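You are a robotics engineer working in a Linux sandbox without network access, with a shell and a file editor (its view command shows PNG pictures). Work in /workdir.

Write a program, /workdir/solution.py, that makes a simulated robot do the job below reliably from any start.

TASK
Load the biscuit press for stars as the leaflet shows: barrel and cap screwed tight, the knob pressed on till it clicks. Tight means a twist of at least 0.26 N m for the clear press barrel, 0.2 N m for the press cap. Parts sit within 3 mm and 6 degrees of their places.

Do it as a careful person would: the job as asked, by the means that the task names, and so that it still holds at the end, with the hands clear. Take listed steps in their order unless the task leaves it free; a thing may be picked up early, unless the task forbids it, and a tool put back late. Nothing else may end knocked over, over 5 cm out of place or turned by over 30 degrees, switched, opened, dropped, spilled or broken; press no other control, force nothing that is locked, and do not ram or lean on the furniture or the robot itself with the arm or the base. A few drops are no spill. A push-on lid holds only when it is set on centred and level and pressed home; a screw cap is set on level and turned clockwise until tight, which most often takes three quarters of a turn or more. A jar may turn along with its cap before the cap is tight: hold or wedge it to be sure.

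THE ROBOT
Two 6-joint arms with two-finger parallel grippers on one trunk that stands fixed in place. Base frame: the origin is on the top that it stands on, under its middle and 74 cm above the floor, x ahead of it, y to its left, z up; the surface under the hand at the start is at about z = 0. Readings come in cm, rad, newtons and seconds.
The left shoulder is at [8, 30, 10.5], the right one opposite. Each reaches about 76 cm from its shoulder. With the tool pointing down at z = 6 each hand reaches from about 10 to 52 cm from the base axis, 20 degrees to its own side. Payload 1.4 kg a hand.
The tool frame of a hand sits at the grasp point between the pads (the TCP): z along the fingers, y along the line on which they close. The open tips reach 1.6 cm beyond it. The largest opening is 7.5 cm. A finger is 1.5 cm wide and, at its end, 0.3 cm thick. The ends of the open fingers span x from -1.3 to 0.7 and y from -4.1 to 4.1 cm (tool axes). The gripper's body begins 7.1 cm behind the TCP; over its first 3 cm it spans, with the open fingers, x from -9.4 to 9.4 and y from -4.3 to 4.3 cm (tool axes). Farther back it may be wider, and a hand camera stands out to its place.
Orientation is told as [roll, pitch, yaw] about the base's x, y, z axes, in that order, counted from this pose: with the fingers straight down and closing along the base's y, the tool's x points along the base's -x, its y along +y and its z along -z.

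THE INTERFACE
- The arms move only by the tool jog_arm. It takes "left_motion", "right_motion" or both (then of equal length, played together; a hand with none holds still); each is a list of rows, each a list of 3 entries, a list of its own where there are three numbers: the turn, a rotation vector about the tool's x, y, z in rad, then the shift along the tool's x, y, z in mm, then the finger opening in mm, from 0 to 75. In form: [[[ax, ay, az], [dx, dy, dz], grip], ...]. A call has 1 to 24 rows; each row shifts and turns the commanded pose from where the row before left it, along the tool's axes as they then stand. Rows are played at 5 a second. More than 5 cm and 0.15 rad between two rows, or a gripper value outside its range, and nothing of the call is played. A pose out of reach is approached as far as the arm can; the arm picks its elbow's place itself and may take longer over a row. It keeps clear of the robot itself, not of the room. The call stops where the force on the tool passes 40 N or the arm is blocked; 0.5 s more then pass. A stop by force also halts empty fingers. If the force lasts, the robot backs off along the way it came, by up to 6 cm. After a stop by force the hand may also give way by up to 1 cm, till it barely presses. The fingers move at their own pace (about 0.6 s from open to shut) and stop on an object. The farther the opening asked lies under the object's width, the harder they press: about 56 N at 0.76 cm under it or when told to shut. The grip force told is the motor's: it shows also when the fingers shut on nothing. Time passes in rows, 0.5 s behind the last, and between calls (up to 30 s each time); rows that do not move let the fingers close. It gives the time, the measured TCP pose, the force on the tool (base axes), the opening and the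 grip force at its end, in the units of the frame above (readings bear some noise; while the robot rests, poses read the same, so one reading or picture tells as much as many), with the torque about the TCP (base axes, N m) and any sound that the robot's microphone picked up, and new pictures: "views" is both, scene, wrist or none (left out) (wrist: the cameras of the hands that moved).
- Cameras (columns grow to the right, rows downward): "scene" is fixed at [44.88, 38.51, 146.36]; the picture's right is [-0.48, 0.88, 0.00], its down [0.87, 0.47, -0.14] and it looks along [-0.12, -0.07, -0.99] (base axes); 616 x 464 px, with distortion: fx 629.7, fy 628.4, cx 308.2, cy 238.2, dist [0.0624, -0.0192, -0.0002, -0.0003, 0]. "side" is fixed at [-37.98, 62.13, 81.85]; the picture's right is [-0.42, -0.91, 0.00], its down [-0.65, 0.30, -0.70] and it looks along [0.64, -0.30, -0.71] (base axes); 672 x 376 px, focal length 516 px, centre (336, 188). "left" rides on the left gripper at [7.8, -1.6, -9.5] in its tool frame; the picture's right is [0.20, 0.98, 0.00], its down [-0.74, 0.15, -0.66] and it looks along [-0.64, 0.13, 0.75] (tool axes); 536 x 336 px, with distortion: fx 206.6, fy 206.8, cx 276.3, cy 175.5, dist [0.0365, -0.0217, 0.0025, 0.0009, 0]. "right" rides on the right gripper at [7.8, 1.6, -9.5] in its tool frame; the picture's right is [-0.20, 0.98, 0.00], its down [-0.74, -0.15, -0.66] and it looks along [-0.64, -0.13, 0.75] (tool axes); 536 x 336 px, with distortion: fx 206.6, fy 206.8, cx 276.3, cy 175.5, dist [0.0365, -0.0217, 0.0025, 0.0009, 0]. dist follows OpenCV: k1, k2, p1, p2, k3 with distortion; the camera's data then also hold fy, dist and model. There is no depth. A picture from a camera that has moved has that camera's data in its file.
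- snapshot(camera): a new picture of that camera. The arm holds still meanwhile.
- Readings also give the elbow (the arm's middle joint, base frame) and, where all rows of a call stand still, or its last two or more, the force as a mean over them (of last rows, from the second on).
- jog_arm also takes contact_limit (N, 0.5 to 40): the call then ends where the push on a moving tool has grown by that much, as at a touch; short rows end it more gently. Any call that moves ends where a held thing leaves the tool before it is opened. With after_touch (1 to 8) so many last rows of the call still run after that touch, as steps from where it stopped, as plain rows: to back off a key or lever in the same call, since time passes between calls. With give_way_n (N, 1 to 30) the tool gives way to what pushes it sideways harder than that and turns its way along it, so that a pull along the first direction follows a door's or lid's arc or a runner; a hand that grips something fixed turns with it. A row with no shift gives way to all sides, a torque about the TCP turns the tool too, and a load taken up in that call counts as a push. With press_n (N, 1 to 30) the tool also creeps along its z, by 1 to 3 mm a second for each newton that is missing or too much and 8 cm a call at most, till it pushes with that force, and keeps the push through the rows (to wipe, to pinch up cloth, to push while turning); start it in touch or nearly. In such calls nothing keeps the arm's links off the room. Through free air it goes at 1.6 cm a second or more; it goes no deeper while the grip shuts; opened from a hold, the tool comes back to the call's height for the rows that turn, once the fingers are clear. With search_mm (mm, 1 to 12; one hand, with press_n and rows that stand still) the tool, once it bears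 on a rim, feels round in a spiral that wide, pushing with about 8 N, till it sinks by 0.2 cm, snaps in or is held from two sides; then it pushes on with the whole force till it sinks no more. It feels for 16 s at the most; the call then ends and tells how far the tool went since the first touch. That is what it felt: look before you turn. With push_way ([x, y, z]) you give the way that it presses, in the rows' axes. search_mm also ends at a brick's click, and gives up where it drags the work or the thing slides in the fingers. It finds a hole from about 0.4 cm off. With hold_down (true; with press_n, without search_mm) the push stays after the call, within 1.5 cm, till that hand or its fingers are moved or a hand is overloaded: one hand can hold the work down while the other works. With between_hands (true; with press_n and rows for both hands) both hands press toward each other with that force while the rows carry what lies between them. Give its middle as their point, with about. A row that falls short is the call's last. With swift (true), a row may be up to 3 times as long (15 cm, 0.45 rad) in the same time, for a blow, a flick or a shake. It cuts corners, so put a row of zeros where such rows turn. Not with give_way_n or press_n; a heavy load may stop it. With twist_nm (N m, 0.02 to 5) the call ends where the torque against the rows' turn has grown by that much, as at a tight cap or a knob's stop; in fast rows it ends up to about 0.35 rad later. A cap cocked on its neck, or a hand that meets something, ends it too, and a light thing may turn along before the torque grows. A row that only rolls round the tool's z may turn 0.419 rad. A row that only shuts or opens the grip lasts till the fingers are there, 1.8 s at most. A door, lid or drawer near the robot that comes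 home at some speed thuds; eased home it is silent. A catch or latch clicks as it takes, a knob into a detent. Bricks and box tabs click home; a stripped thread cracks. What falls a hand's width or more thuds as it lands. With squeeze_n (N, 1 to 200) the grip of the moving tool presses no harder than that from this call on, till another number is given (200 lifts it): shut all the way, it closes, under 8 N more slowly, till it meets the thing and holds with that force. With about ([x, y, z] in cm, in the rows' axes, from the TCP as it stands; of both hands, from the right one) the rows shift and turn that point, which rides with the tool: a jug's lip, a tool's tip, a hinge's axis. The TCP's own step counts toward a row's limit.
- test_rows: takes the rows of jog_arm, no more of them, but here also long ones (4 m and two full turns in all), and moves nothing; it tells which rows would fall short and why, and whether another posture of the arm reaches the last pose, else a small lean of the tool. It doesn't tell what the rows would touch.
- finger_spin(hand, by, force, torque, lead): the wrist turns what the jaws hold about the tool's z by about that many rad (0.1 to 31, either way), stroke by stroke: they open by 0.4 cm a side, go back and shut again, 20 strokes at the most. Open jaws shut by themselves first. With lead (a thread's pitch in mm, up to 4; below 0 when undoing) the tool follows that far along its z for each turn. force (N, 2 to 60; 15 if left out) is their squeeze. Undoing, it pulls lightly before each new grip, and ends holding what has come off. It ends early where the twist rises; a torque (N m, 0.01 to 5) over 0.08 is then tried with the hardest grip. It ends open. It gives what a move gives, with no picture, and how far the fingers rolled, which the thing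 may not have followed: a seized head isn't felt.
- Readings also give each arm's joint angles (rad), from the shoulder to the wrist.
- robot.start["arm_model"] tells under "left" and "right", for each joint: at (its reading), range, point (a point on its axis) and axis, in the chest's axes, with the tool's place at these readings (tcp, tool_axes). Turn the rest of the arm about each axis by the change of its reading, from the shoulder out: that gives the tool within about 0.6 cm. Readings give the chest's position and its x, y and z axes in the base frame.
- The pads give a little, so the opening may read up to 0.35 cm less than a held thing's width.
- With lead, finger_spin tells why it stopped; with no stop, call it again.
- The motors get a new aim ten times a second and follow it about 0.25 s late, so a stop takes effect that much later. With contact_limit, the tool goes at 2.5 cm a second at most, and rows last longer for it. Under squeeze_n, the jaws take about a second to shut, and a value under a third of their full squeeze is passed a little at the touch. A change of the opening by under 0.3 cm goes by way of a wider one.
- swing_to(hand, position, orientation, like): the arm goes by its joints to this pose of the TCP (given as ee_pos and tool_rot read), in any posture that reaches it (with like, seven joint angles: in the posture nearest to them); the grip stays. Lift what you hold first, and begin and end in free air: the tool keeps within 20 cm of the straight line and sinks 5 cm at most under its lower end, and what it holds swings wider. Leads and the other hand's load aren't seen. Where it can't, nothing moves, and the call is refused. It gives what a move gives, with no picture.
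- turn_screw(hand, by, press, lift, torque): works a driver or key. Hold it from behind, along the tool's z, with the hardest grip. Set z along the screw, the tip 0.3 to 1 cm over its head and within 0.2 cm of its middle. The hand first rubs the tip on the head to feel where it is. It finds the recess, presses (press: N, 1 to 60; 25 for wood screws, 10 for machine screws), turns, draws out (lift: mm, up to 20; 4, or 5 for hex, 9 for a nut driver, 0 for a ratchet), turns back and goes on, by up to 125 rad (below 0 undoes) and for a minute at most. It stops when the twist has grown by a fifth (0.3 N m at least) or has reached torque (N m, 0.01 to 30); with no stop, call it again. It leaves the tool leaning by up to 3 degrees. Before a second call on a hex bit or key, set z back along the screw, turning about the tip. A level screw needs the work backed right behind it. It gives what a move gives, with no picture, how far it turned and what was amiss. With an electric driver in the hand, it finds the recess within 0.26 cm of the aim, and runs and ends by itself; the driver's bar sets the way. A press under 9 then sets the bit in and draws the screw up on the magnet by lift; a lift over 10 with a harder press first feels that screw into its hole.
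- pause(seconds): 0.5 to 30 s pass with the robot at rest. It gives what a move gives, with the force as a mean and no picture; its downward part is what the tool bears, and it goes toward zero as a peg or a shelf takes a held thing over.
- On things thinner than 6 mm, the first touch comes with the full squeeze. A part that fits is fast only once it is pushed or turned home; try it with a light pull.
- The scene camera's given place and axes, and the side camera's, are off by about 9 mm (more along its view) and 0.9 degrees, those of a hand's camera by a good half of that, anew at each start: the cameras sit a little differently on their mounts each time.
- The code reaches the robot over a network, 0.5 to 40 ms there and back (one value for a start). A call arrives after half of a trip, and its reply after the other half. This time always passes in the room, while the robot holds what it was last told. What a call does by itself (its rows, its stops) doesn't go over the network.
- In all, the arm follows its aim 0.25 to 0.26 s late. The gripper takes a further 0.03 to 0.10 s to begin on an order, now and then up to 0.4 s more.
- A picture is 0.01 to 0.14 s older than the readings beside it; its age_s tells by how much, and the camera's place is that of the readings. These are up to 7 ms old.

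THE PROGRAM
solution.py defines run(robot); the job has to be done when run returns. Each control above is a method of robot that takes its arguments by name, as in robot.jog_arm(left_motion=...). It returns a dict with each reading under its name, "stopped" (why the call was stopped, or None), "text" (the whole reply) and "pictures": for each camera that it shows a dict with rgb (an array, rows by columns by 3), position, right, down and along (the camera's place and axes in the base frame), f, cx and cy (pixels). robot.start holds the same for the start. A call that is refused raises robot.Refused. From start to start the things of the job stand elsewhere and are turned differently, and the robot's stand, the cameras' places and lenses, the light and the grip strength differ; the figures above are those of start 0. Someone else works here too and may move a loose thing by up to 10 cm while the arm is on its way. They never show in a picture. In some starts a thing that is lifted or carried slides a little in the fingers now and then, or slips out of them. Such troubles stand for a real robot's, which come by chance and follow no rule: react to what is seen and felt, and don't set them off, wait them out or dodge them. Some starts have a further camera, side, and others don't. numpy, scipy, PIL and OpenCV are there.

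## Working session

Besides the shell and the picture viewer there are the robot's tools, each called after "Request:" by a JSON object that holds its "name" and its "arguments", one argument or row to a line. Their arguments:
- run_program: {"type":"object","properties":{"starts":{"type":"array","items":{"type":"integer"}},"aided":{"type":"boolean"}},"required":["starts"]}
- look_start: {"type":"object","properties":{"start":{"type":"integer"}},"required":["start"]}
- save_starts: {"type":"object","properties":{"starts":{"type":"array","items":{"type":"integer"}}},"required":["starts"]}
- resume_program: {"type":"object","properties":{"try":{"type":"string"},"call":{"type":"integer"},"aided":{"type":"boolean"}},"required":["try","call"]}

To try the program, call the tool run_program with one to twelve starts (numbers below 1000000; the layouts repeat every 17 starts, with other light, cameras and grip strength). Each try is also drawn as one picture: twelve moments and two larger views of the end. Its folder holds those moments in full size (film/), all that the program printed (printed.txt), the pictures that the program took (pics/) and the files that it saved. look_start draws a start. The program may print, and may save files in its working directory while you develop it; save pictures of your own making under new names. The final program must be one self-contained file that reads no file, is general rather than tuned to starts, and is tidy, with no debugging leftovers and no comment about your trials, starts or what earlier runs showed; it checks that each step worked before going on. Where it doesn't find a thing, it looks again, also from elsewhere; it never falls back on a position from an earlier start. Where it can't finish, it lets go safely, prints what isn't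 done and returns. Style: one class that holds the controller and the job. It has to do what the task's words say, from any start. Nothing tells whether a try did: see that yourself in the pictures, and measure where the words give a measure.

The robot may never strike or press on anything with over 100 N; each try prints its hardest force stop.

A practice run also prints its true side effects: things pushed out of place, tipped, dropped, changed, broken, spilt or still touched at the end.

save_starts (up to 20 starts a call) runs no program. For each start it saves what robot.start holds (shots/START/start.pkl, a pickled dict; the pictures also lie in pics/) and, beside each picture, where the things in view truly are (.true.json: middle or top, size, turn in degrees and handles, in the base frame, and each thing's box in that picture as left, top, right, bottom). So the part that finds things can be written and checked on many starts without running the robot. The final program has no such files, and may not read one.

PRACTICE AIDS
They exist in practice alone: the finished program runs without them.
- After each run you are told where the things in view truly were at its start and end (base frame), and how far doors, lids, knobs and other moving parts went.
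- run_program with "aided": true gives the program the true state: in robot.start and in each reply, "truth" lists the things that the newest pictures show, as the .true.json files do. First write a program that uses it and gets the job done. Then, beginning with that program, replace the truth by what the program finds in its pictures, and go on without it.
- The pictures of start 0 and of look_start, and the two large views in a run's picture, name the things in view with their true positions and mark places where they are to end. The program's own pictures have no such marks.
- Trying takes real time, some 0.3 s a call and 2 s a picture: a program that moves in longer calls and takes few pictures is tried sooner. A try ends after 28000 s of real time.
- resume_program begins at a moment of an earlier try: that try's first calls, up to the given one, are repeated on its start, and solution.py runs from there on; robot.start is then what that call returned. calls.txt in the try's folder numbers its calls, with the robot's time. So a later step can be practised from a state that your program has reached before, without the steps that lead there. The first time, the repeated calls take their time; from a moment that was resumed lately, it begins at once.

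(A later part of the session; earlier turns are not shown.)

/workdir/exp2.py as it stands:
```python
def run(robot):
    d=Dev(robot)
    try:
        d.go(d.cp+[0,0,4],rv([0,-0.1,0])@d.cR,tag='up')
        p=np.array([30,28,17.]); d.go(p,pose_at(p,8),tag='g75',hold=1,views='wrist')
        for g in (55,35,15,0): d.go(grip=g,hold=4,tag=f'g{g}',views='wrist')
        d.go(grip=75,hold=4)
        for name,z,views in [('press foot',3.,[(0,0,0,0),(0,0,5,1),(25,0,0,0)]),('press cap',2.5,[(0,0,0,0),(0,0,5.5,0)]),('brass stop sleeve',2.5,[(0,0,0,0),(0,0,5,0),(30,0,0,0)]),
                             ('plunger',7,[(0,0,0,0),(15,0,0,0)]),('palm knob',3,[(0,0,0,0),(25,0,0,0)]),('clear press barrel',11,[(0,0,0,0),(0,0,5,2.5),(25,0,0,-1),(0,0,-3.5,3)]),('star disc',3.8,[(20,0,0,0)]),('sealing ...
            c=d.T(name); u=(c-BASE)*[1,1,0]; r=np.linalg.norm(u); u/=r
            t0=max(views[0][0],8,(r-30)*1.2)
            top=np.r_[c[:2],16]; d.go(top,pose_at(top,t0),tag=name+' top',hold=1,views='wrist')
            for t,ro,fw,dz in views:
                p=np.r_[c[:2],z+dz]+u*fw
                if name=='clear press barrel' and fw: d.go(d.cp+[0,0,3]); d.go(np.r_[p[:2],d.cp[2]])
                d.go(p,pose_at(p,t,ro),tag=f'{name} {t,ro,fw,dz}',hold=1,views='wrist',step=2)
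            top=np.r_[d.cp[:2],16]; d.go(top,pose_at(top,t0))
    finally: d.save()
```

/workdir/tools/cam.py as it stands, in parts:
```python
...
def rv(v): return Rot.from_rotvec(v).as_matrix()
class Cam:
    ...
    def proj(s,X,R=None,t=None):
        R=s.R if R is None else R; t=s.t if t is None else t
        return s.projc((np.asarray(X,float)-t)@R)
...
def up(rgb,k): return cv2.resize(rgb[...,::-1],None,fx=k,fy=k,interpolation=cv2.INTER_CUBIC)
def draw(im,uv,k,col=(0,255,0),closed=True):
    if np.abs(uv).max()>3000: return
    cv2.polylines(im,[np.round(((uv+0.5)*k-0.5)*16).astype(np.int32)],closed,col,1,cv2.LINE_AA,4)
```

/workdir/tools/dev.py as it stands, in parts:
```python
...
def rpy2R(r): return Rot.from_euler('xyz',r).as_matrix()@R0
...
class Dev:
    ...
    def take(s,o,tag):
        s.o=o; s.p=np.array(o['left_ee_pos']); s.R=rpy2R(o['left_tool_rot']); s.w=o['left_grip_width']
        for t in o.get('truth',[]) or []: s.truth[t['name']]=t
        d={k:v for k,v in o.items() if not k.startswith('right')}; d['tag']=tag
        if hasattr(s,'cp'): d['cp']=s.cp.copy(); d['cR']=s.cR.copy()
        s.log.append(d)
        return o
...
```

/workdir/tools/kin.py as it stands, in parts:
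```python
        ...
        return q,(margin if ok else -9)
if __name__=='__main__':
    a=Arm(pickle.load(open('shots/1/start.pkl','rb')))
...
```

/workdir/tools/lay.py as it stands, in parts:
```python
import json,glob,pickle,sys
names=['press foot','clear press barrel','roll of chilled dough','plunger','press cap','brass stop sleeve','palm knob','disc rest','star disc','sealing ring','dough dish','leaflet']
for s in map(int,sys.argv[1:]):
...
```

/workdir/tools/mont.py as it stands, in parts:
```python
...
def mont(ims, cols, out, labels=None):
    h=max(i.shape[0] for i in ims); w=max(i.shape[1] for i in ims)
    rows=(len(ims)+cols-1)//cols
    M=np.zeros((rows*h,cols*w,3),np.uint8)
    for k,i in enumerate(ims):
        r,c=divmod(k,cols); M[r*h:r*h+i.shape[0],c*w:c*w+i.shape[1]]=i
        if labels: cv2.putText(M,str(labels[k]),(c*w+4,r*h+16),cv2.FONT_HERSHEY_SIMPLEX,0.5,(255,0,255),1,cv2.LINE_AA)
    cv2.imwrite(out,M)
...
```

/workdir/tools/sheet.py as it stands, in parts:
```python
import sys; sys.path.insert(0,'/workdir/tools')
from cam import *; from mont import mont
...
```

View /workdir/out/m.png

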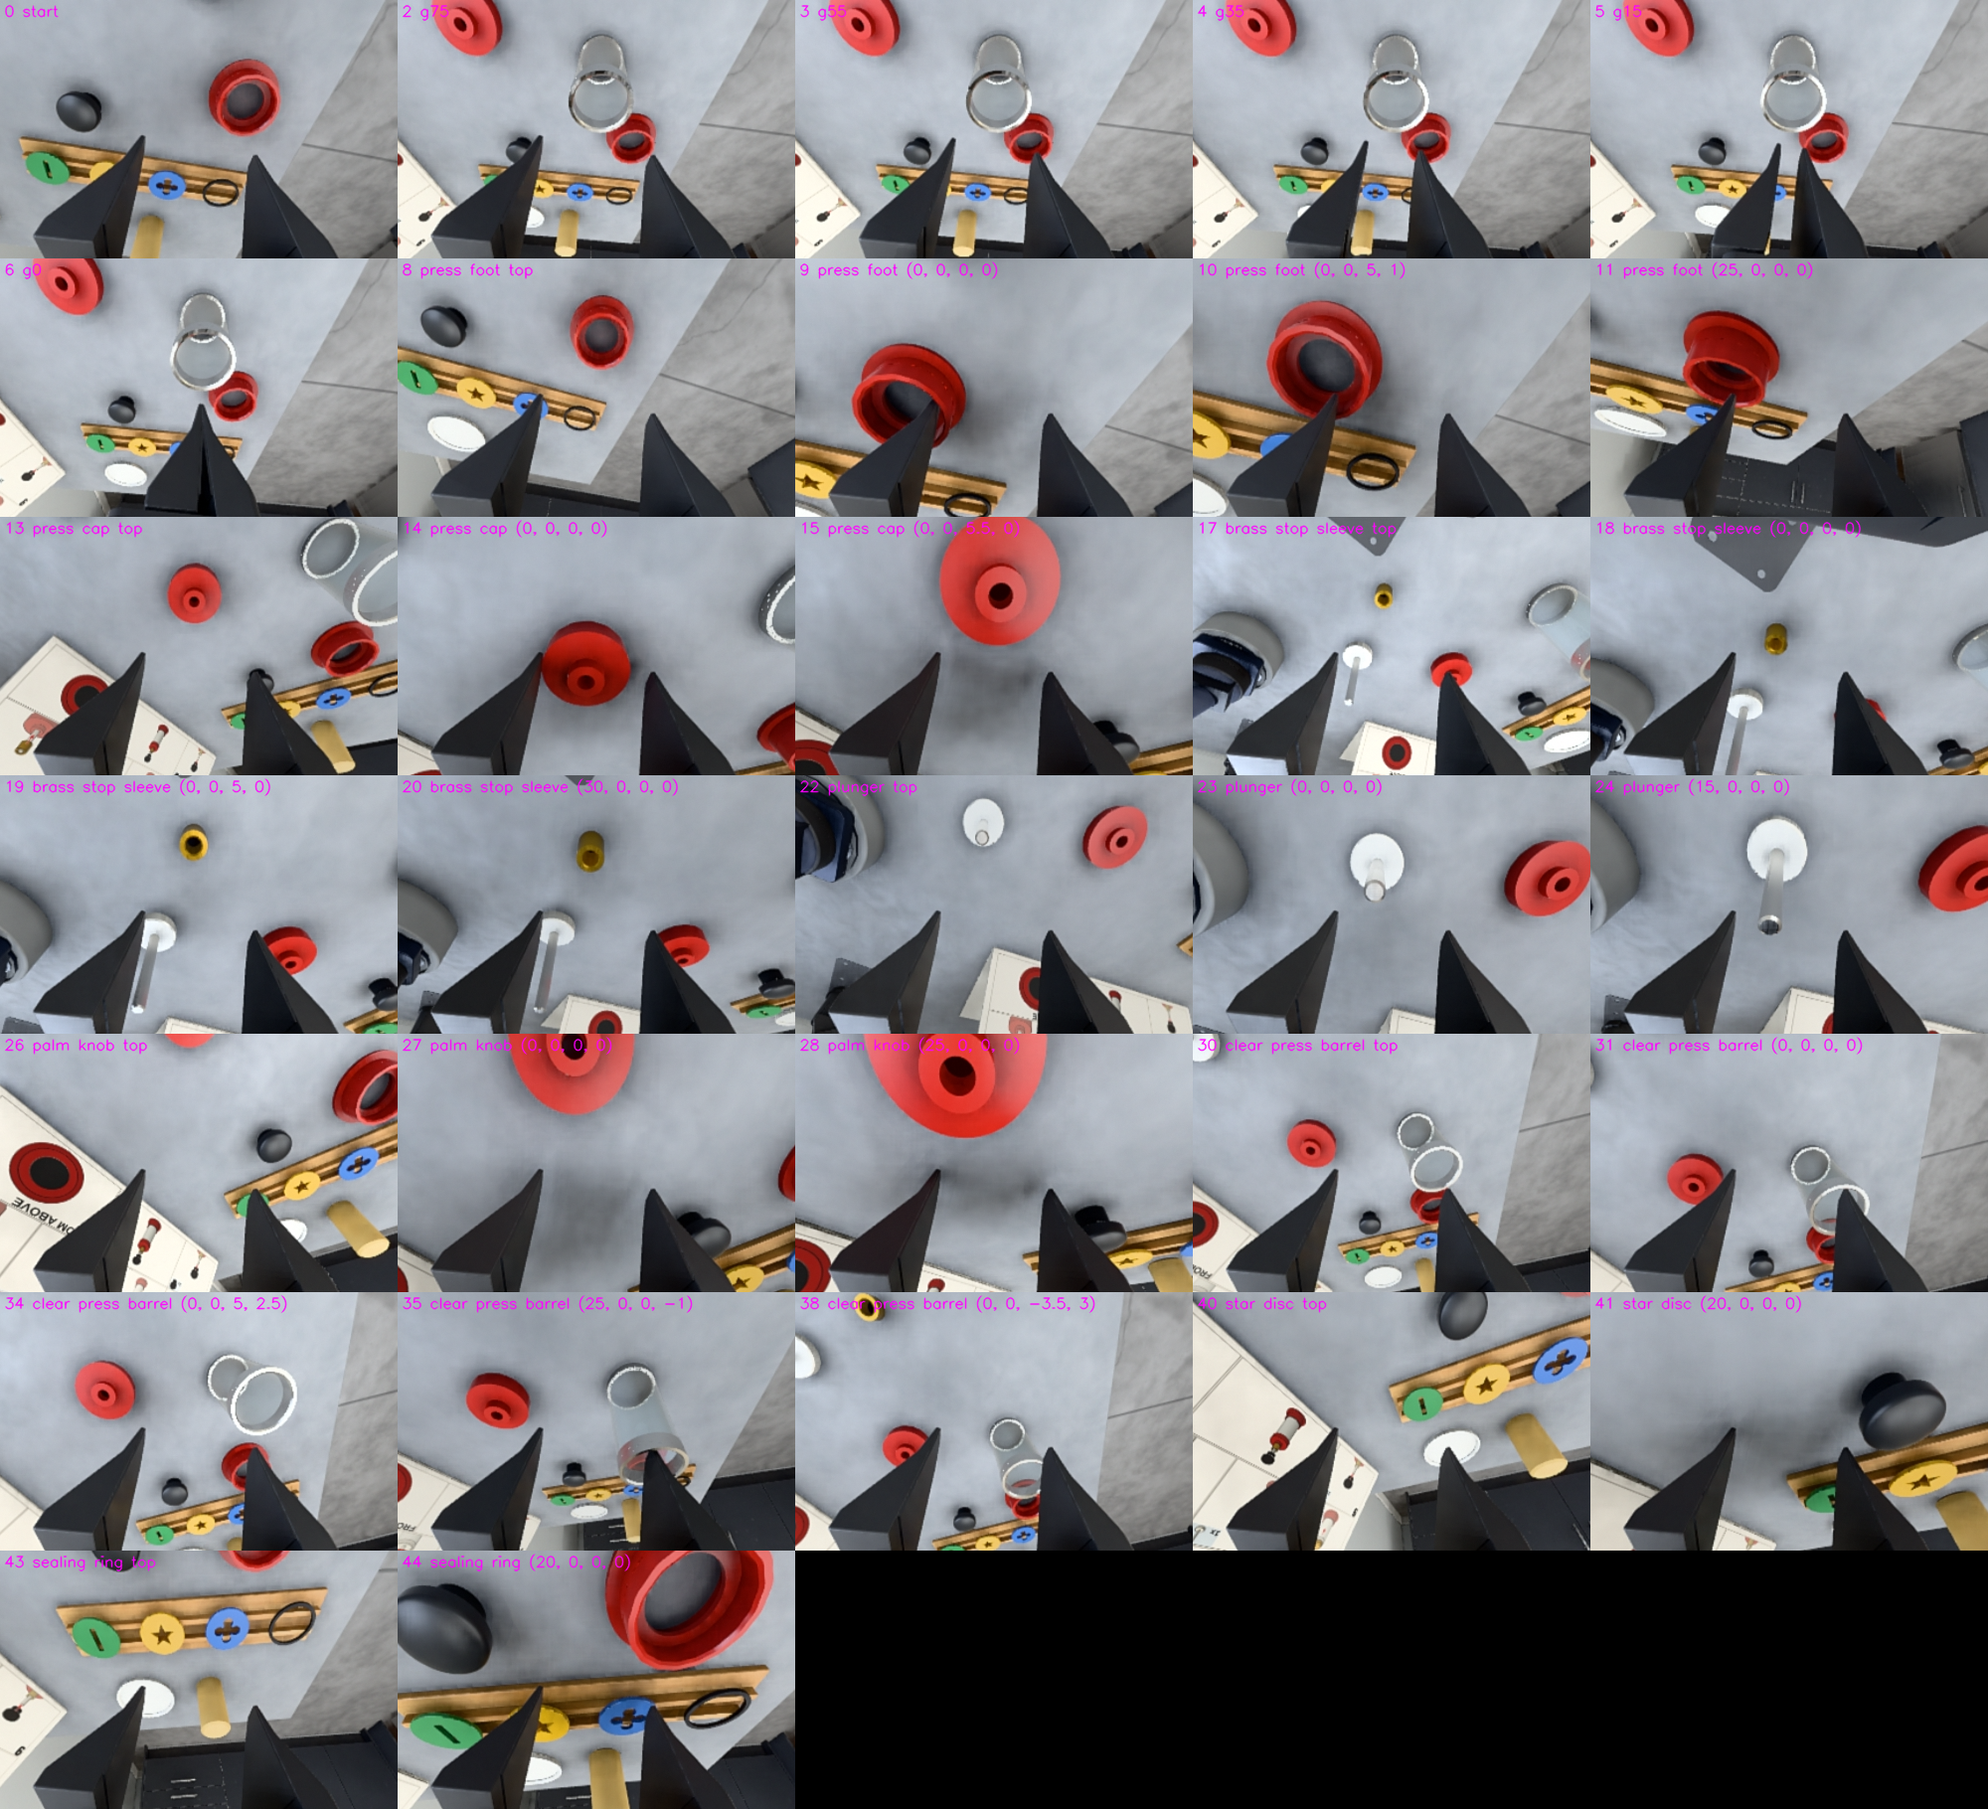

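```bash
cd /workdir; cat > /tmp/a.py <<'E'
import sys,glob; sys.path.insert(0,'tools')
from cam import *; from kin import *; from mont import mont
L=pickle.load(open('runs/005_start6/log.pkl','rb'))
for i in (8,9,10,11,13): print(i,[ (t['centre'],t['yaw']) for t in L[i]['truth'] if t['name']=='press foot'],L[i]['left_ft_force'])
ims=[]
for s,cn in ((1,'side'),(3,'side'),(4,'side'),(0,'side'),(15,'scene'),(10,'scene'),(5,'scene'),(13,'scene'),(0,'scene')):
    st=pickle.load(open(f'shots/{s}/start.pkl','rb')); c=Cam(st['pictures'][cn])
    R=rpy2R(st['left_tool_rot']); p=np.array(st['left_ee_pos'])
    k=3.5; im=up(c.rgb,k)
    for z in(-7.1,-10.1):
        draw(im,c.proj(p+np.array([[-9.4,-4.3,z],[9.4,-4.3,z],[9.4,4.3,z],[-9.4,4.3,z]])@R.T),k)
    draw(im,c.proj(p+np.array([[0,0,0],[0,0,-10],[7.8,-1.6,-9.5]])@R.T),k,(255,0,0),False)
    u,v=(c.proj(p+R@[0,0,-10])*k).astype(int)
    im=cv2.copyMakeBorder(im,330,330,330,330,0); ims.append(im[v+30:v+630,u:u+660])
mont(ims,3,'out/m.png')
E
python3 /tmp/a.py
```

```text
8 [([38.4, 34.1, 1.6], 83.0)] [-0.6, -0.7, -0.7]
9 [([39.8, 27.8, 1.6], 60.0)] [-0.8, -0.4, 0.6]
10 [([42.3, 29.3, 1.6], 34.0)] [-1.4, 0.3, -0.9]
11 [([42.0, 29.3, 1.6], 35.0)] [3.1, 4.8, 26.6]
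13 [([42.0, 29.3, 1.6], 35.0)] [0.6, -0.7, 0.8]
```

View /workdir/out/m.png

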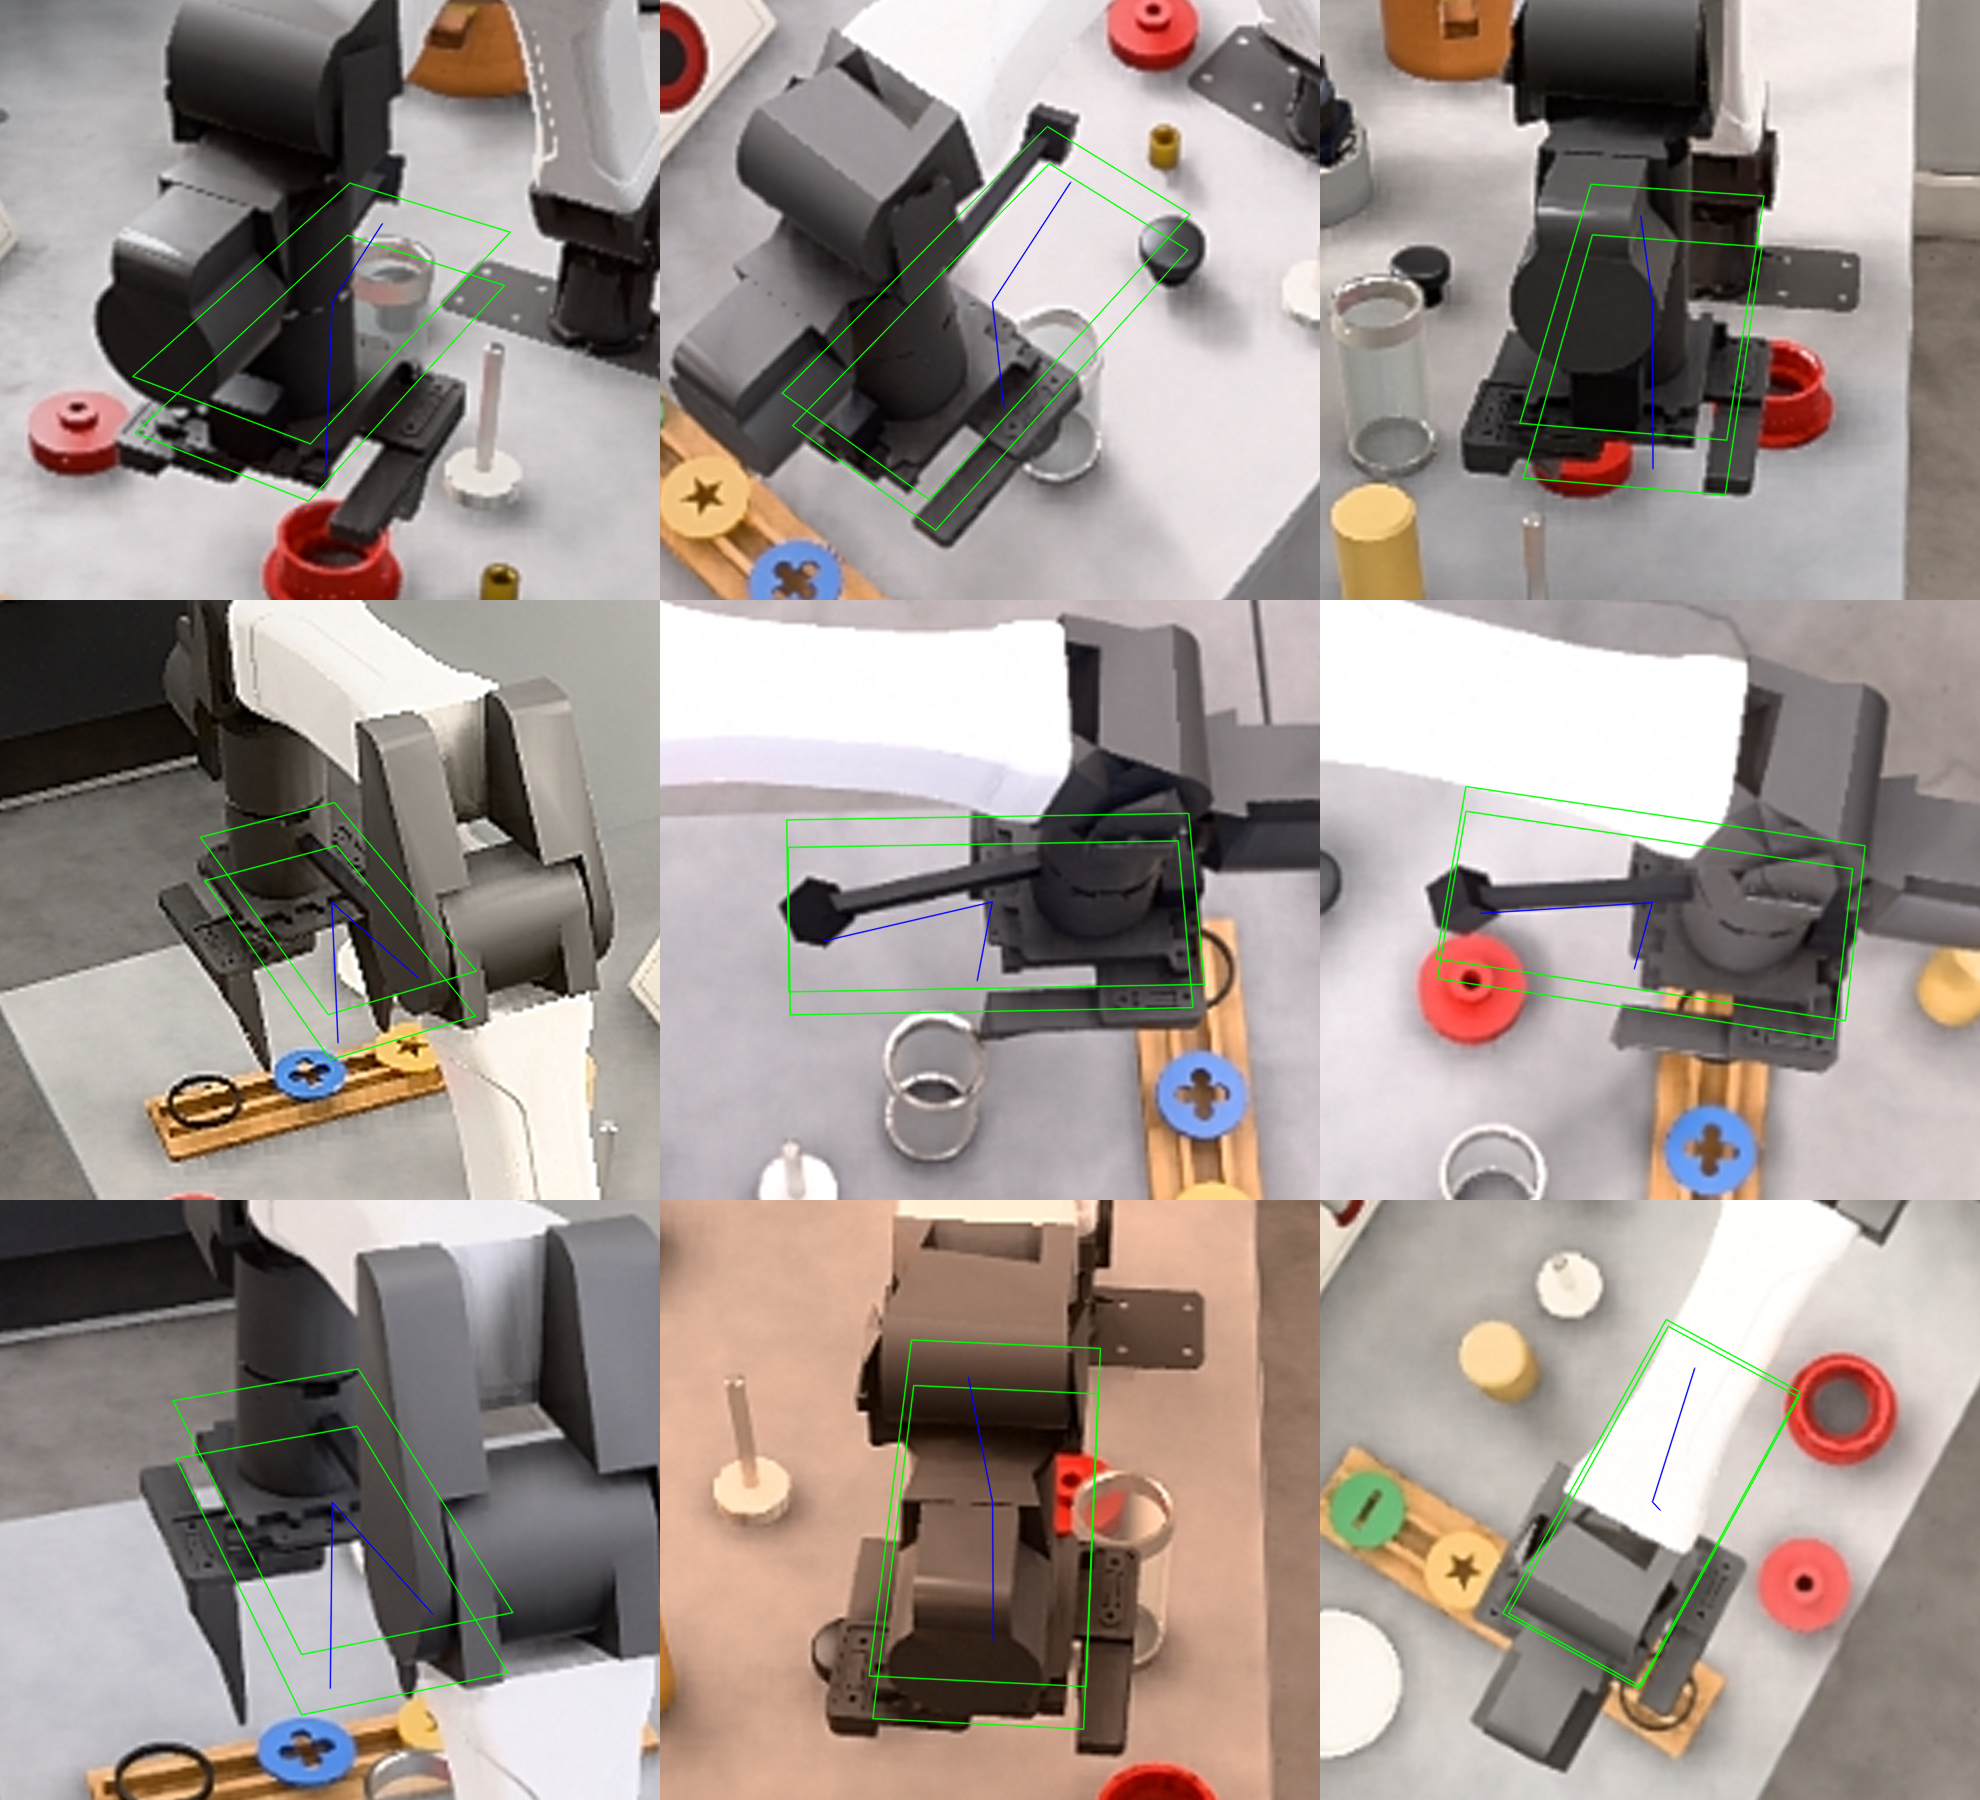

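```bash
cd /workdir; cat > /tmp/a.py <<'E'
import sys,glob; sys.path.insert(0,'tools')
from cam import *; from kin import *; from mont import mont
L=pickle.load(open('runs/005_start6/log.pkl','rb'))
ims=[]
for i,(u,v),h in ((9,(195,140),75),(10,(213,105),75),(11,(222,100),75),(44,(375,60),100),(14,(270,147),60),(15,(285,68),68),(41,(390,115),60),(24,(265,95),75),(19,(275,70),30),(35,(325,130),75),(34,(335,105),60),(44,(400,195),50)):
    im=cv2.copyMakeBorder(L[i]['pictures']['left']['rgb'],100,100,100,100,0)
    ims.append(up(im[100+v-h:100+v+h,100+u-h:100+u+h],245/h))
mont(ims,4,'out/m.png')
E
python3 /tmp/a.py
```

```text
(no output)
```

View /workdir/out/m.png

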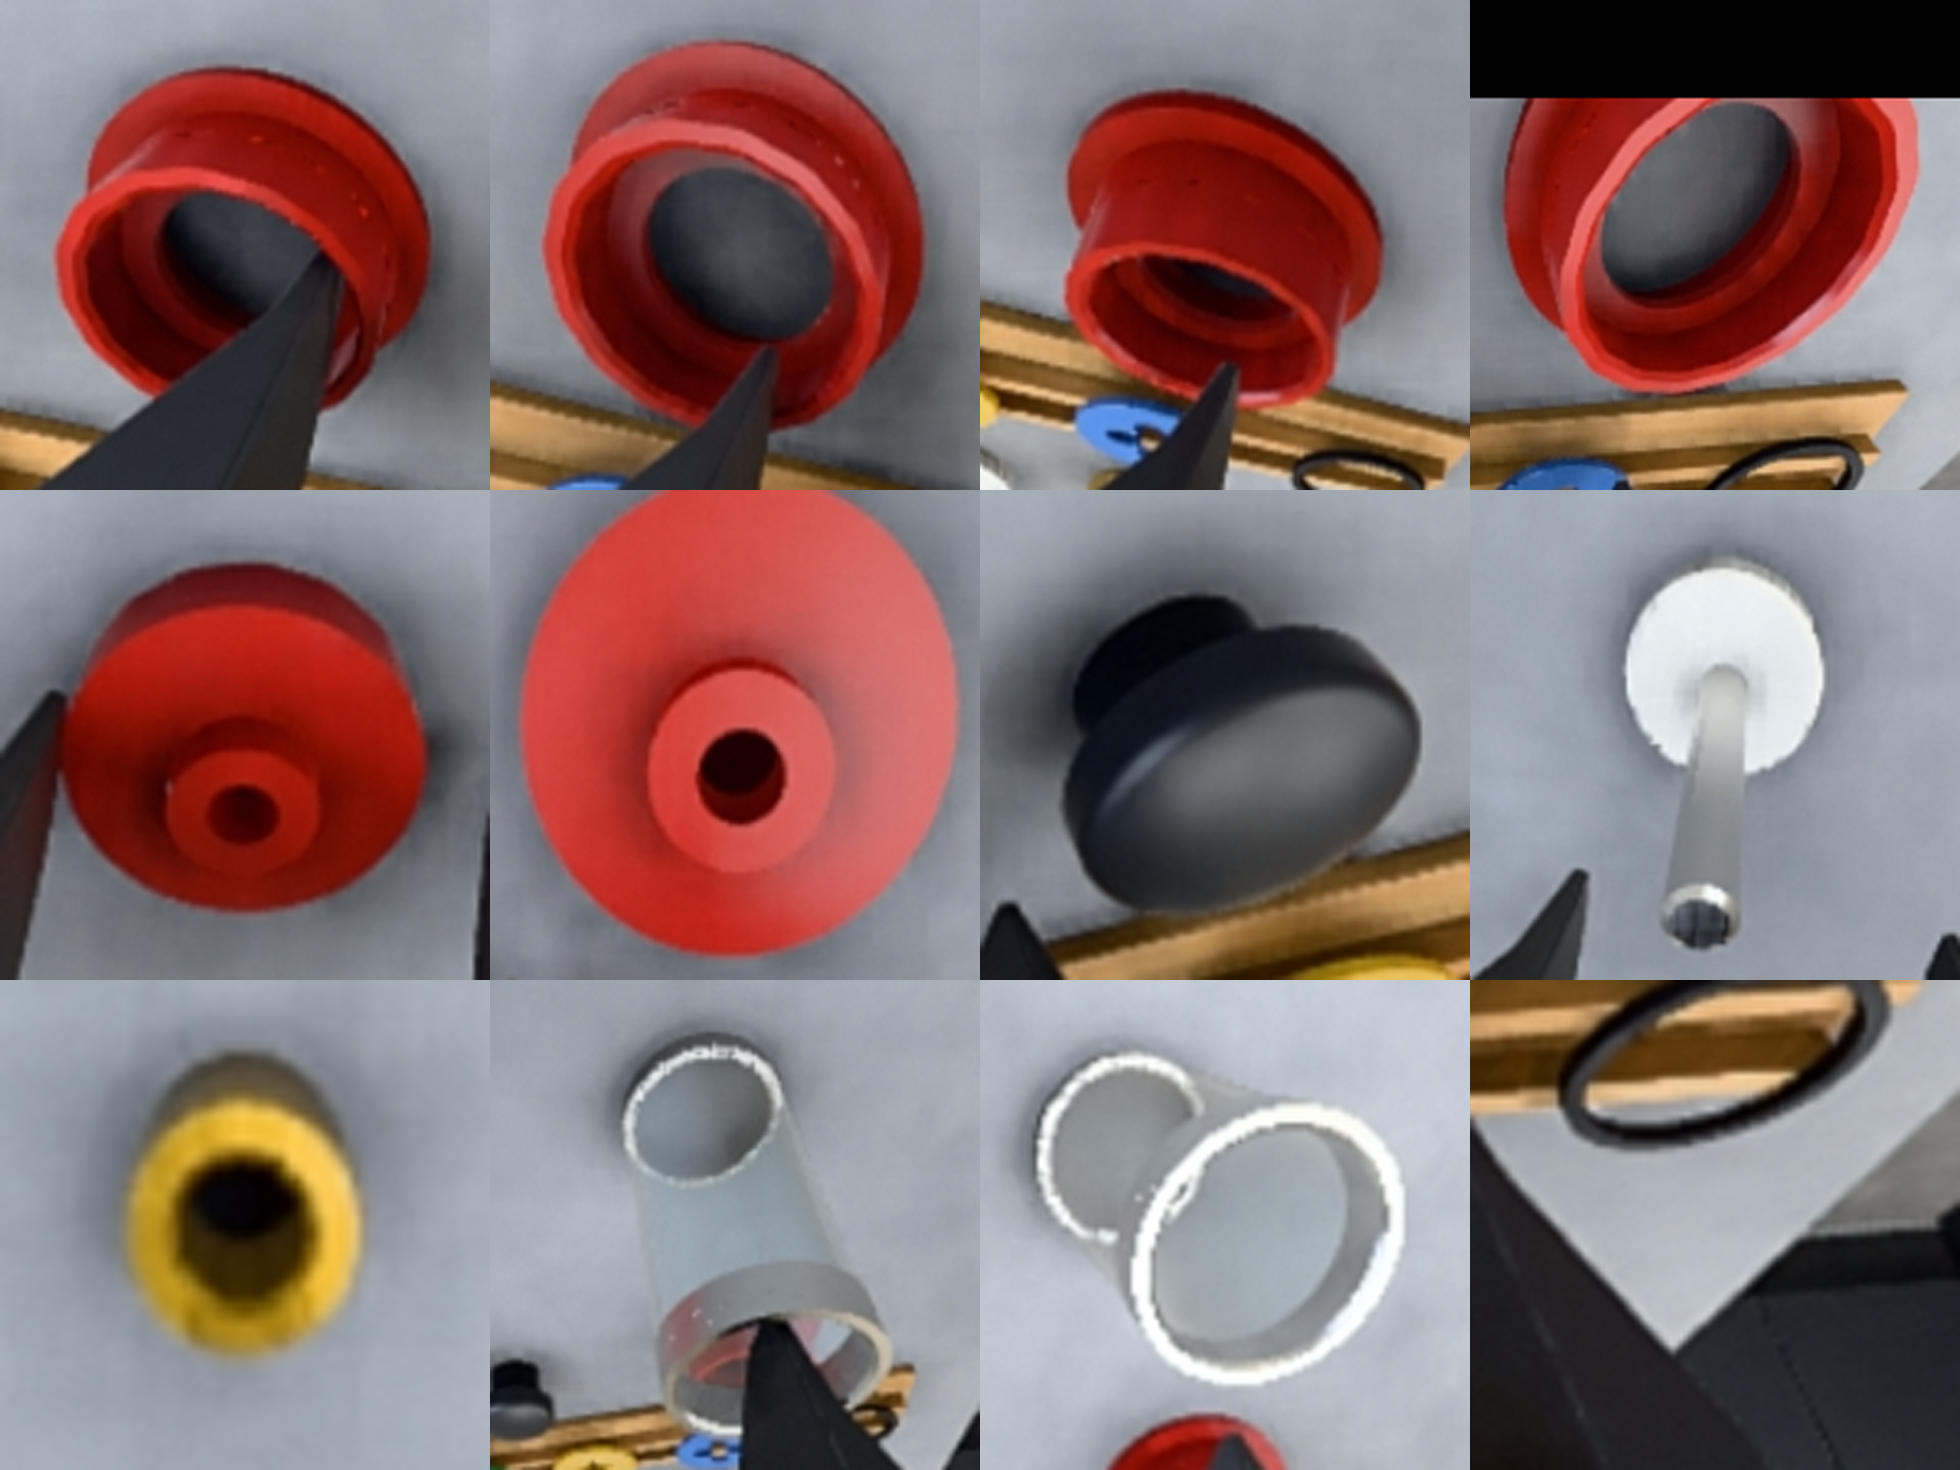

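```bash
cd /workdir; cat > tools/fit.py <<'E'
import numpy as np, cv2, pickle
from scipy.spatial.transform import Rotation as Rot
from scipy.ndimage import map_coordinates
from cam import Cam, rv, up, draw
class Shape:
    """closed (r,z) polygon, counter-clockwise (outer side going up)"""
    def __init__(s,prof,clear=False,smooth=()):
        s.P=np.array(prof,float); s.clear=clear; s.smooth=set(smooth)
        d=np.roll(s.P,-1,0)-s.P; s.L=np.linalg.norm(d,axis=1); s.N=np.c_[d[:,1],-d[:,0]]/s.L[:,None]
        s.R=s.P[:,0].max(); s.H=s.P[:,1].max()
        g=np.zeros((int(s.H*50)+9,int(s.R*50)+9),np.uint8)
        Q=s.P.copy(); Q[Q[:,0]==0,0]=-0.1
        cv2.fillPoly(g,[np.round((Q*50+4)*16).astype(np.int32)],1,shift=4); s.grid=cv2.erode(g,np.ones((3,3),np.uint8))>0
    def hit(s,X,D,tmax=None):
        ts=np.arange(0.06,np.hypot(2*s.R,s.H),0.08)
        Y=X[:,None]+ts[:,None]*D[:,None]
        r=(np.hypot(Y[...,0],Y[...,1])*50+4.5).astype(int).clip(0,s.grid.shape[1]-1); z=(Y[...,2]*50+4.5).astype(int).clip(0,s.grid.shape[0]-1)
        return s.grid[z,r].any(1)
    def outline(s,C,step):
        """C camera in the shape's frame -> points, tangents, (vertex i, vertex j, frac), outer flag"""
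        rho=np.hypot(C[0],C[1]); a0=np.arctan2(C[1],C[0]); X=[];T=[];I=[]; n=len(s.P)
        for i,(r,z) in enumerate(s.P):
            if r>0:
                m=max(12,int(2*np.pi*r/step)); a=np.arange(m)*2*np.pi/m
                f=[N[0]*(rho*np.cos(a)-r)+N[1]*(C[2]-z)>0 for N in (s.N[i-1],s.N[i])]
                k=(f[0]!=f[1]) if i in s.smooth else (f[0]|f[1])
                a=a[k]+a0; X.append(np.c_[r*np.cos(a),r*np.sin(a),np.full(len(a),z)]); T.append(np.c_[-np.sin(a),np.cos(a),0*a]); I+=[(i,i,0)]*len(a)
            N=s.N[i]; j=(i+1)%n
            if abs(N[0])>1e-3 and max(r,s.P[j,0])>0:
                c=(N[0]*r+N[1]*(z-C[2]))/(N[0]*rho+1e-9)
                if abs(c)<1:
                    m=max(1,int(s.L[i]/step)); u=(np.arange(m)+0.5)/m; Q=s.P[i]+u[:,None]*(s.P[j]-s.P[i]); d=(s.P[j]-s.P[i])/s.L[i]
                    for a in (a0+np.arccos(c),a0-np.arccos(c)):
                        X.append(np.c_[Q[:,0]*np.cos(a),Q[:,0]*np.sin(a),Q[:,1]]); T.append(np.tile([d[0]*np.cos(a),d[0]*np.sin(a),d[1]],(m,1))); I+=[(i,j,x) for x in u]
        X=np.vstack(X);T=np.vstack(T);I=np.array(I); D=C-X; D/=np.linalg.norm(D,axis=1)[:,None]
        k=~s.hit(X,D); X,T,I,D=X[k],T[k],I[k],D[k]
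        return X,T,I,~s.hit(X,-D)
    def covers(s,X,C):
        D=C-X; L=np.linalg.norm(D,axis=1); D=D/L[:,None]; mid=np.array([0,0,s.H/2]); rad=np.hypot(s.R,s.H/2)
        t=((mid-X)*D).sum(1); near=(np.linalg.norm(X+t[:,None]*D-mid,axis=1)<rad)&(t>-rad)
        out=np.zeros(len(X),bool)
        if near.any(): out[near]=s.hit(X[near]+np.maximum(t[near]-rad,0)[:,None]*D[near],D[near])
        return out
def feat(rgb,sig=0.6):
    f=cv2.GaussianBlur(rgb.astype(np.float32),(0,0),sig)
    return f
def samp(f,uv):
    sh=uv.shape[:-1]; m=uv.reshape(-1,sh[-1],2).astype(np.float32)
    return cv2.remap(f,m[...,0],m[...,1],cv2.INTER_CUBIC,borderMode=cv2.BORDER_REPLICATE).reshape(*sh,-1)
def search(f,uv,n,S,minstr=4.):
    s=np.arange(-S-0.75,S+0.76,0.25); t=np.c_[-n[:,1],n[:,0]]
    p=sum(samp(f,uv[:,None]+s[:,None]*n[:,None]+k*t[:,None]) for k in(-1,0,1))/3
    g=np.linalg.norm(p[:,4:]-p[:,:-4],axis=2); s=s[2:-2]
    pk=(g[:,1:-1]>=g[:,:-2])&(g[:,1:-1]>g[:,2:])
    sc=np.where(pk,np.sqrt(g[:,1:-1])*np.exp(-0.5*(s[1:-1]/(0.7*S))**2),0); j=sc.argmax(1)+1; i=np.arange(len(uv))
    a,b,c=g[i,j-1],g[i,j],g[i,j+1]; off=s[j]+0.25*0.5*(a-c)/np.minimum(a-2*b+c,-1e-6)
    return off,np.where(sc.max(1)>0,b,0)
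def finger_mask(shape,w):
    m=np.zeros(shape[:2],np.uint8); k=(7.5-w)*7.6
    cv2.fillPoly(m,[np.array([(205+k,120+k*.15),(235+k,125+k*.15),(215+k*1.6,280),(310-k*1.6,280),(315-k,140-k*.15),(348-k,140-k*.15),(460-k*1.5,270),(460,336),(60,336),(60+k*1.5,220)],np.int32)],1)
    return m>0
SH={
'press foot':Shape([(1.9,0),(3.7,0),(3.7,0.4),(2.95,0.4),(2.95,3.2),(2.65,3.2),(2.65,1.0),(1.9,1.0)]),
'press cap':Shape([(0.5,0),(3.0,0),(3.0,1.9),(1.1,1.9),(1.1,2.8),(0.5,2.8)]),
'brass stop sleeve':Shape([(0.55,0),(1.0,0),(1.0,2.2),(0.55,2.2)]),
'plunger':Shape([(0,0),(2.1,0),(2.1,0.8),(0.4,0.8),(0.4,9.8),(0.3,9.9),(0,9.9)],smooth=[4]),
'roll of chilled dough':Shape([(0,0),(1.8,0),(2.05,0.25),(2.05,8.75),(1.8,9),(0,9)],smooth=[1,2,3,4]),
'palm knob':Shape([(0,0),(1.2,0),(1.2,1.8),(2,1.8),(2,2.8),(1.8,3.05),(1.1,3.3),(0,3.4)],smooth=[2,3,4,5,6]),
'star disc':Shape([(0,0),(2.45,0),(2.45,0.4),(0,0.4)],smooth=[2]),
'sealing ring':Shape([(2.15,0),(2.5,0),(2.5,0.4),(2.15,0.4)],smooth=[0,1,2,3]),
'dough dish':Shape([(0,0),(4.3,0),(4.6,0.9),(0,0.9)],smooth=[1,2]),
'clear press barrel':Shape([(2.25,9.6),(2.6,9.6),(2.6,11),(2.25,11)]),
}
SH['clover disc']=SH['ribbon disc']=SH['star disc']
def edges(cam,R,t,name,pos,others=(),mask=None,px=2.5,Ro=np.eye(3),SH=SH):
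    sh=SH[name]; C=Ro.T@(t-pos); dist=np.linalg.norm(C-[0,0,sh.H/2])
    Xo,T,I,outer=sh.outline(C,px*dist/cam.fx); X=Xo@Ro.T+pos; T=T@Ro.T
    Xc=(X-t)@R; k=(Xc[:,2]>2)&(np.abs(Xc[:,:2]).max(1)<1.6*Xc[:,2])
    for n,p in others:
        if n!=name and k.any(): k[k]&=~SH[n].covers(X[k]-p,t-p)
    uv=cam.proj(X,R,t); h,w=cam.rgb.shape[:2]
    k&=(uv[:,0]>3)&(uv[:,0]<w-4)&(uv[:,1]>3)&(uv[:,1]<h-4)
    if mask is not None: k[k]&=~mask[uv[k,1].astype(int),uv[k,0].astype(int)]
    d=cam.proj(X+0.01*T,R,t)-uv; d/=np.linalg.norm(d,axis=1)[:,None]+1e-12
    return X[k],uv[k],np.c_[d[:,1],-d[:,0]][k],I[k],outer[k],Xo[k]
E
cat > tools/pnp.py <<'E'
import sys; sys.path.insert(0,'/workdir/tools')
from fit import *; from mont import mont
from scipy.optimize import least_squares
def blobs(rgb):
    hsv=cv2.cvtColor(rgb,cv2.COLOR_RGB2HSV).astype(int); h,s,v=hsv.transpose(2,0,1)
    return {'red':((h<8)|(h>170))&(s>110)&(v>50),'green':(h>45)&(h<85)&(s>60),'blue':(h>98)&(h<115)&(s>95)&(v>130),'yellow':(h>17)&(h<32)&(s>80)}
COL={'press foot':'red','press cap':'red','clover disc':'blue','ribbon disc':'green','star disc':'yellow','roll of chilled dough':'yellow','brass stop sleeve':'yellow'}
def objs(o,T):
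    for t in o.get('truth',[]): T[t['name']]=t
    return [(n,np.array([*t['centre'][:2],t['foot_top_z'][0]])) for n,t in T.items() if n in SH and t['tilt']==0]
def solve(o,O,x0=None,use=None):
    c=Cam(o['pictures']['left']); f=feat(c.rgb); mask=finger_mask(c.rgb.shape,o['left_grip_width'])
    pose=lambda x:(c.R@rv(x[:3]),c.t+c.R@x[3:])
    x=np.zeros(6) if x0 is None else x0.copy()
    # coarse: maximise blurred colour-edge agreement over rotations
    B=blobs(c.rgb); DT={k:cv2.distanceTransform((cv2.morphologyEx(b.astype(np.uint8),cv2.MORPH_GRADIENT,np.ones((2,2)))==0).astype(np.uint8),cv2.DIST_L2,3) for k,b in B.items()}
    E=[(COL[n],(lambda e:e[0][e[4]])(edges(c,*pose(x),n,p,O,mask,5))) for n,p in O if n in COL]; E=[e for e in E if len(e[1])]
    def cost(x):
        R,t=pose(x); tot=0
        for k,X in E:
            uv=c.proj(X,R,t); u=uv[:,0].clip(0,535).astype(int); v=uv[:,1].clip(0,335).astype(int)
            tot+=np.minimum(DT[k][v,u],6).sum()*(0.4 if k=='yellow' else 1)
        return tot
    rng=np.random.default_rng(0); best=cost(x)
    for sc in (1,1,.5,.25,.12):
        xb=x
        for i in range(250):
            y=xb+sc*rng.normal(size=6)*[.035,.035,.035,.4,.4,.4]; v=cost(y)
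            if v<best: best=v; x=y
            if sc<1: xb=x
    for S in (5,4,3,2,1.5,1.5):
        R,t=pose(x); A=[]
        for n,p in O:
            if use and n not in use: continue
            X,uv,nn,I,outer,_=edges(c,R,t,n,p,O,mask)
            if len(X)<5: continue
            off,st=search(f,uv,nn,S); k=(st>8)&outer
            A.append((X[k],uv[k]+off[k,None]*nn[k],nn[k]))
        X,uv,nn=[np.vstack(a) for a in zip(*A)]
        r=least_squares(lambda x:np.r_[((c.proj(X,*pose(x))-uv)*nn).sum(1),x[3:]*0.5],x,loss='cauchy',f_scale=0.25*S); x=r.x
    return x,pose(x),np.median(np.abs(r.fun)),np.sqrt(np.diag(np.linalg.inv(r.jac.T@r.jac)))*0.5,c
def overlay(c,R,t,O,k=1.5,mask=None):
    im=up(c.rgb,k)
    for n,p in O:
        for u in edges(c,R,t,n,p,O,mask,3)[1]: cv2.circle(im,tuple(np.round(((u+.5)*k-.5)*16).astype(int)),10,(0,255,0),-1,cv2.LINE_AA,4)
    return im
if __name__=='__main__':
    np.set_printoptions(precision=2,suppress=True,linewidth=200)
    L=pickle.load(open(sys.argv[1]+'/log.pkl','rb')); T={}; out={}; ims=[]
    use=[n for n in SH if n not in('clear press barrel','plunger','palm knob','dough dish')]
    for i,o in enumerate(L):
        O=objs(o,T)
        if 'left' not in (o.get('pictures') or {}): continue
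        try: x,(R,t),res,sd,c=solve(o,O,use=use)
        except Exception as e: print(i,'fail',e); continue
        out[i]=(R,t,res,sd)
        print(i,np.array(o['left_joint angles'])[[0,1,3,4,5,6]],'rot',np.degrees(c.R@x[:3]),'pos',c.R@x[3:],f'res {res:.2f}',np.degrees(sd[:3]).max().round(2))
        ims.append(overlay(c,R,t,O,1.2))
    pickle.dump(out,open(sys.argv[1]+'/poses.pkl','wb')); mont(ims[::max(1,len(ims)//9)][:9],3,'/workdir/out/m.png')
E
time python3 tools/pnp.py runs/004_start1
```

```text
0 [0.01 0.44 1.34 1.37 1.56 0.01] rot [1.5  2.56 3.26] pos [ 0.74 -0.82  1.01] res 0.30 0.11
1 [0.01 0.21 1.47 1.23 1.57 0.01] rot [0.57 2.46 3.61] pos [ 0.26 -0.69  0.75] res 0.33 0.12
4 [ 0.   -0.03  1.66  1.4   1.57  0.  ] rot [0.71 2.32 3.25] pos [ 0.3  -0.58  0.91] res 0.23 0.18
5 [ 0.43 -0.04  1.68  1.4   1.57  0.  ] rot [2.33 1.47 3.67] pos [ 0.08 -0.34  0.74] res 0.31 0.23
6 [ 0.78 -0.04  1.67  1.4   1.57  0.  ] rot [2.84 0.54 3.34] pos [-0.09  0.14  0.86] res 0.27 0.15
7 [ 0.53 -0.32  1.89  1.4   1.57  0.  ] rot [2.18 1.4  3.32] pos [ 0.1  -0.09  0.49] res 0.27 0.23
8 [ 0.67 -0.35  1.92  1.4   1.59 -0.54] rot [2.23 1.13 3.47] pos [-0.41  0.23  0.78] res 0.34 0.17
9 [ 0.38 -0.35  1.92  1.4   1.55  0.54] rot [1.86 1.79 3.13] pos [ 0.25 -0.01  0.61] res 0.29 0.28
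10 [ 0.   -0.33  1.91  1.39  1.57  0.  ] rot [-0.01  1.83  3.01] pos [-0.   -0.19  0.55] res 0.27 0.25
11 [ 0.27 -0.43  1.98  1.42  1.61 -1.13] rot [0.34 1.48 3.52] pos [-0.74  0.22  0.29] res 0.30 0.21
12 [-0.26 -0.43  1.99  1.41  1.53  1.13] rot [-0.41  2.94  3.15] pos [0.74 0.14 0.34] res 0.26 0.24
13 [ 0.17 -0.07  1.51  1.35  1.57  0.01] rot [0.66 2.43 3.92] pos [-0.02 -0.49  0.74] res 0.30 0.15
14 [ 0.17 -0.11  1.49  1.34  1.57  0.01] rot [0.52 2.27 3.84] pos [-0.19 -0.53  0.51] res 0.28 0.15
15 [ 0.26 -0.25  1.58  1.37  1.57  0.  ] rot [0.35 2.14 3.75] pos [-0.36 -0.21  0.54] res 0.28 0.16
16 [ 0.18  0.2   1.42  1.35  1.57 -0.  ] rot [1.38 2.3  3.46] pos [ 0.14 -0.7   0.9 ] res 0.35 0.17
17 [ 0.18  0.41  1.17  1.35  1.57 -0.  ] rot [1.   1.33 3.33] pos [-0.25 -0.57  0.54] res 0.35 0.34
18 [ 0.18  0.57  0.92  1.32  1.57 -0.  ] rot [0.77 2.83 3.5 ] pos [ 0.13 -0.66  0.81] res 0.36 0.22
19 [0.26 0.61 0.89 1.19 1.57 0.  ] rot [0.66 3.14 3.65] pos [ 0.   -0.33  0.65] res 0.27 0.24
20 [0.18 0.43 1.16 1.35 1.57 0.  ] rot [1.16 1.74 3.4 ] pos [-0.12 -0.64  0.62] res 0.31 0.35
21 [0.18 0.22 1.4  1.36 1.57 0.  ] rot [1.37 2.28 3.47] pos [ 0.17 -0.66  0.88] res 0.34 0.16
22 [ 0.01 -0.03  1.67  1.4   1.57  0.  ] rot [0.76 2.12 3.13] pos [ 0.22 -0.58  0.84] res 0.22 0.17
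23 [ 0.15 -0.1   1.74  1.4   1.58 -0.89] rot [1.01 2.29 3.6 ] pos [-0.32 -0.4   0.96] res 0.29 0.15
24 [ 0.01 -0.04  1.68  1.4   1.58 -0.  ] rot [0.7  2.13 3.16] pos [ 0.22 -0.53  0.84] res 0.26 0.19
25 [-0.15 -0.1   1.74  1.4   1.56  0.89] rot [1.14 2.81 3.29] pos [ 0.79 -0.5   0.43] res 0.31 0.2
26 [-0.   -0.04  1.68  1.4   1.57  0.  ] rot [0.74 2.22 3.52] pos [ 0.26 -0.55  0.86] res 0.26 0.18
27 [ 0.   -0.35  1.95  1.09  1.57 -0.  ] rot [-0.25  2.32  3.82] pos [-0.1  -0.75  0.48] res 0.29 0.1
28 [ 0.   -0.05  1.68  1.4   1.57  0.  ] rot [0.69 2.23 3.54] pos [ 0.25 -0.56  0.92] res 0.22 0.16
real	0m8.894s
user	0m8.891s
sys	0m0.127s
```

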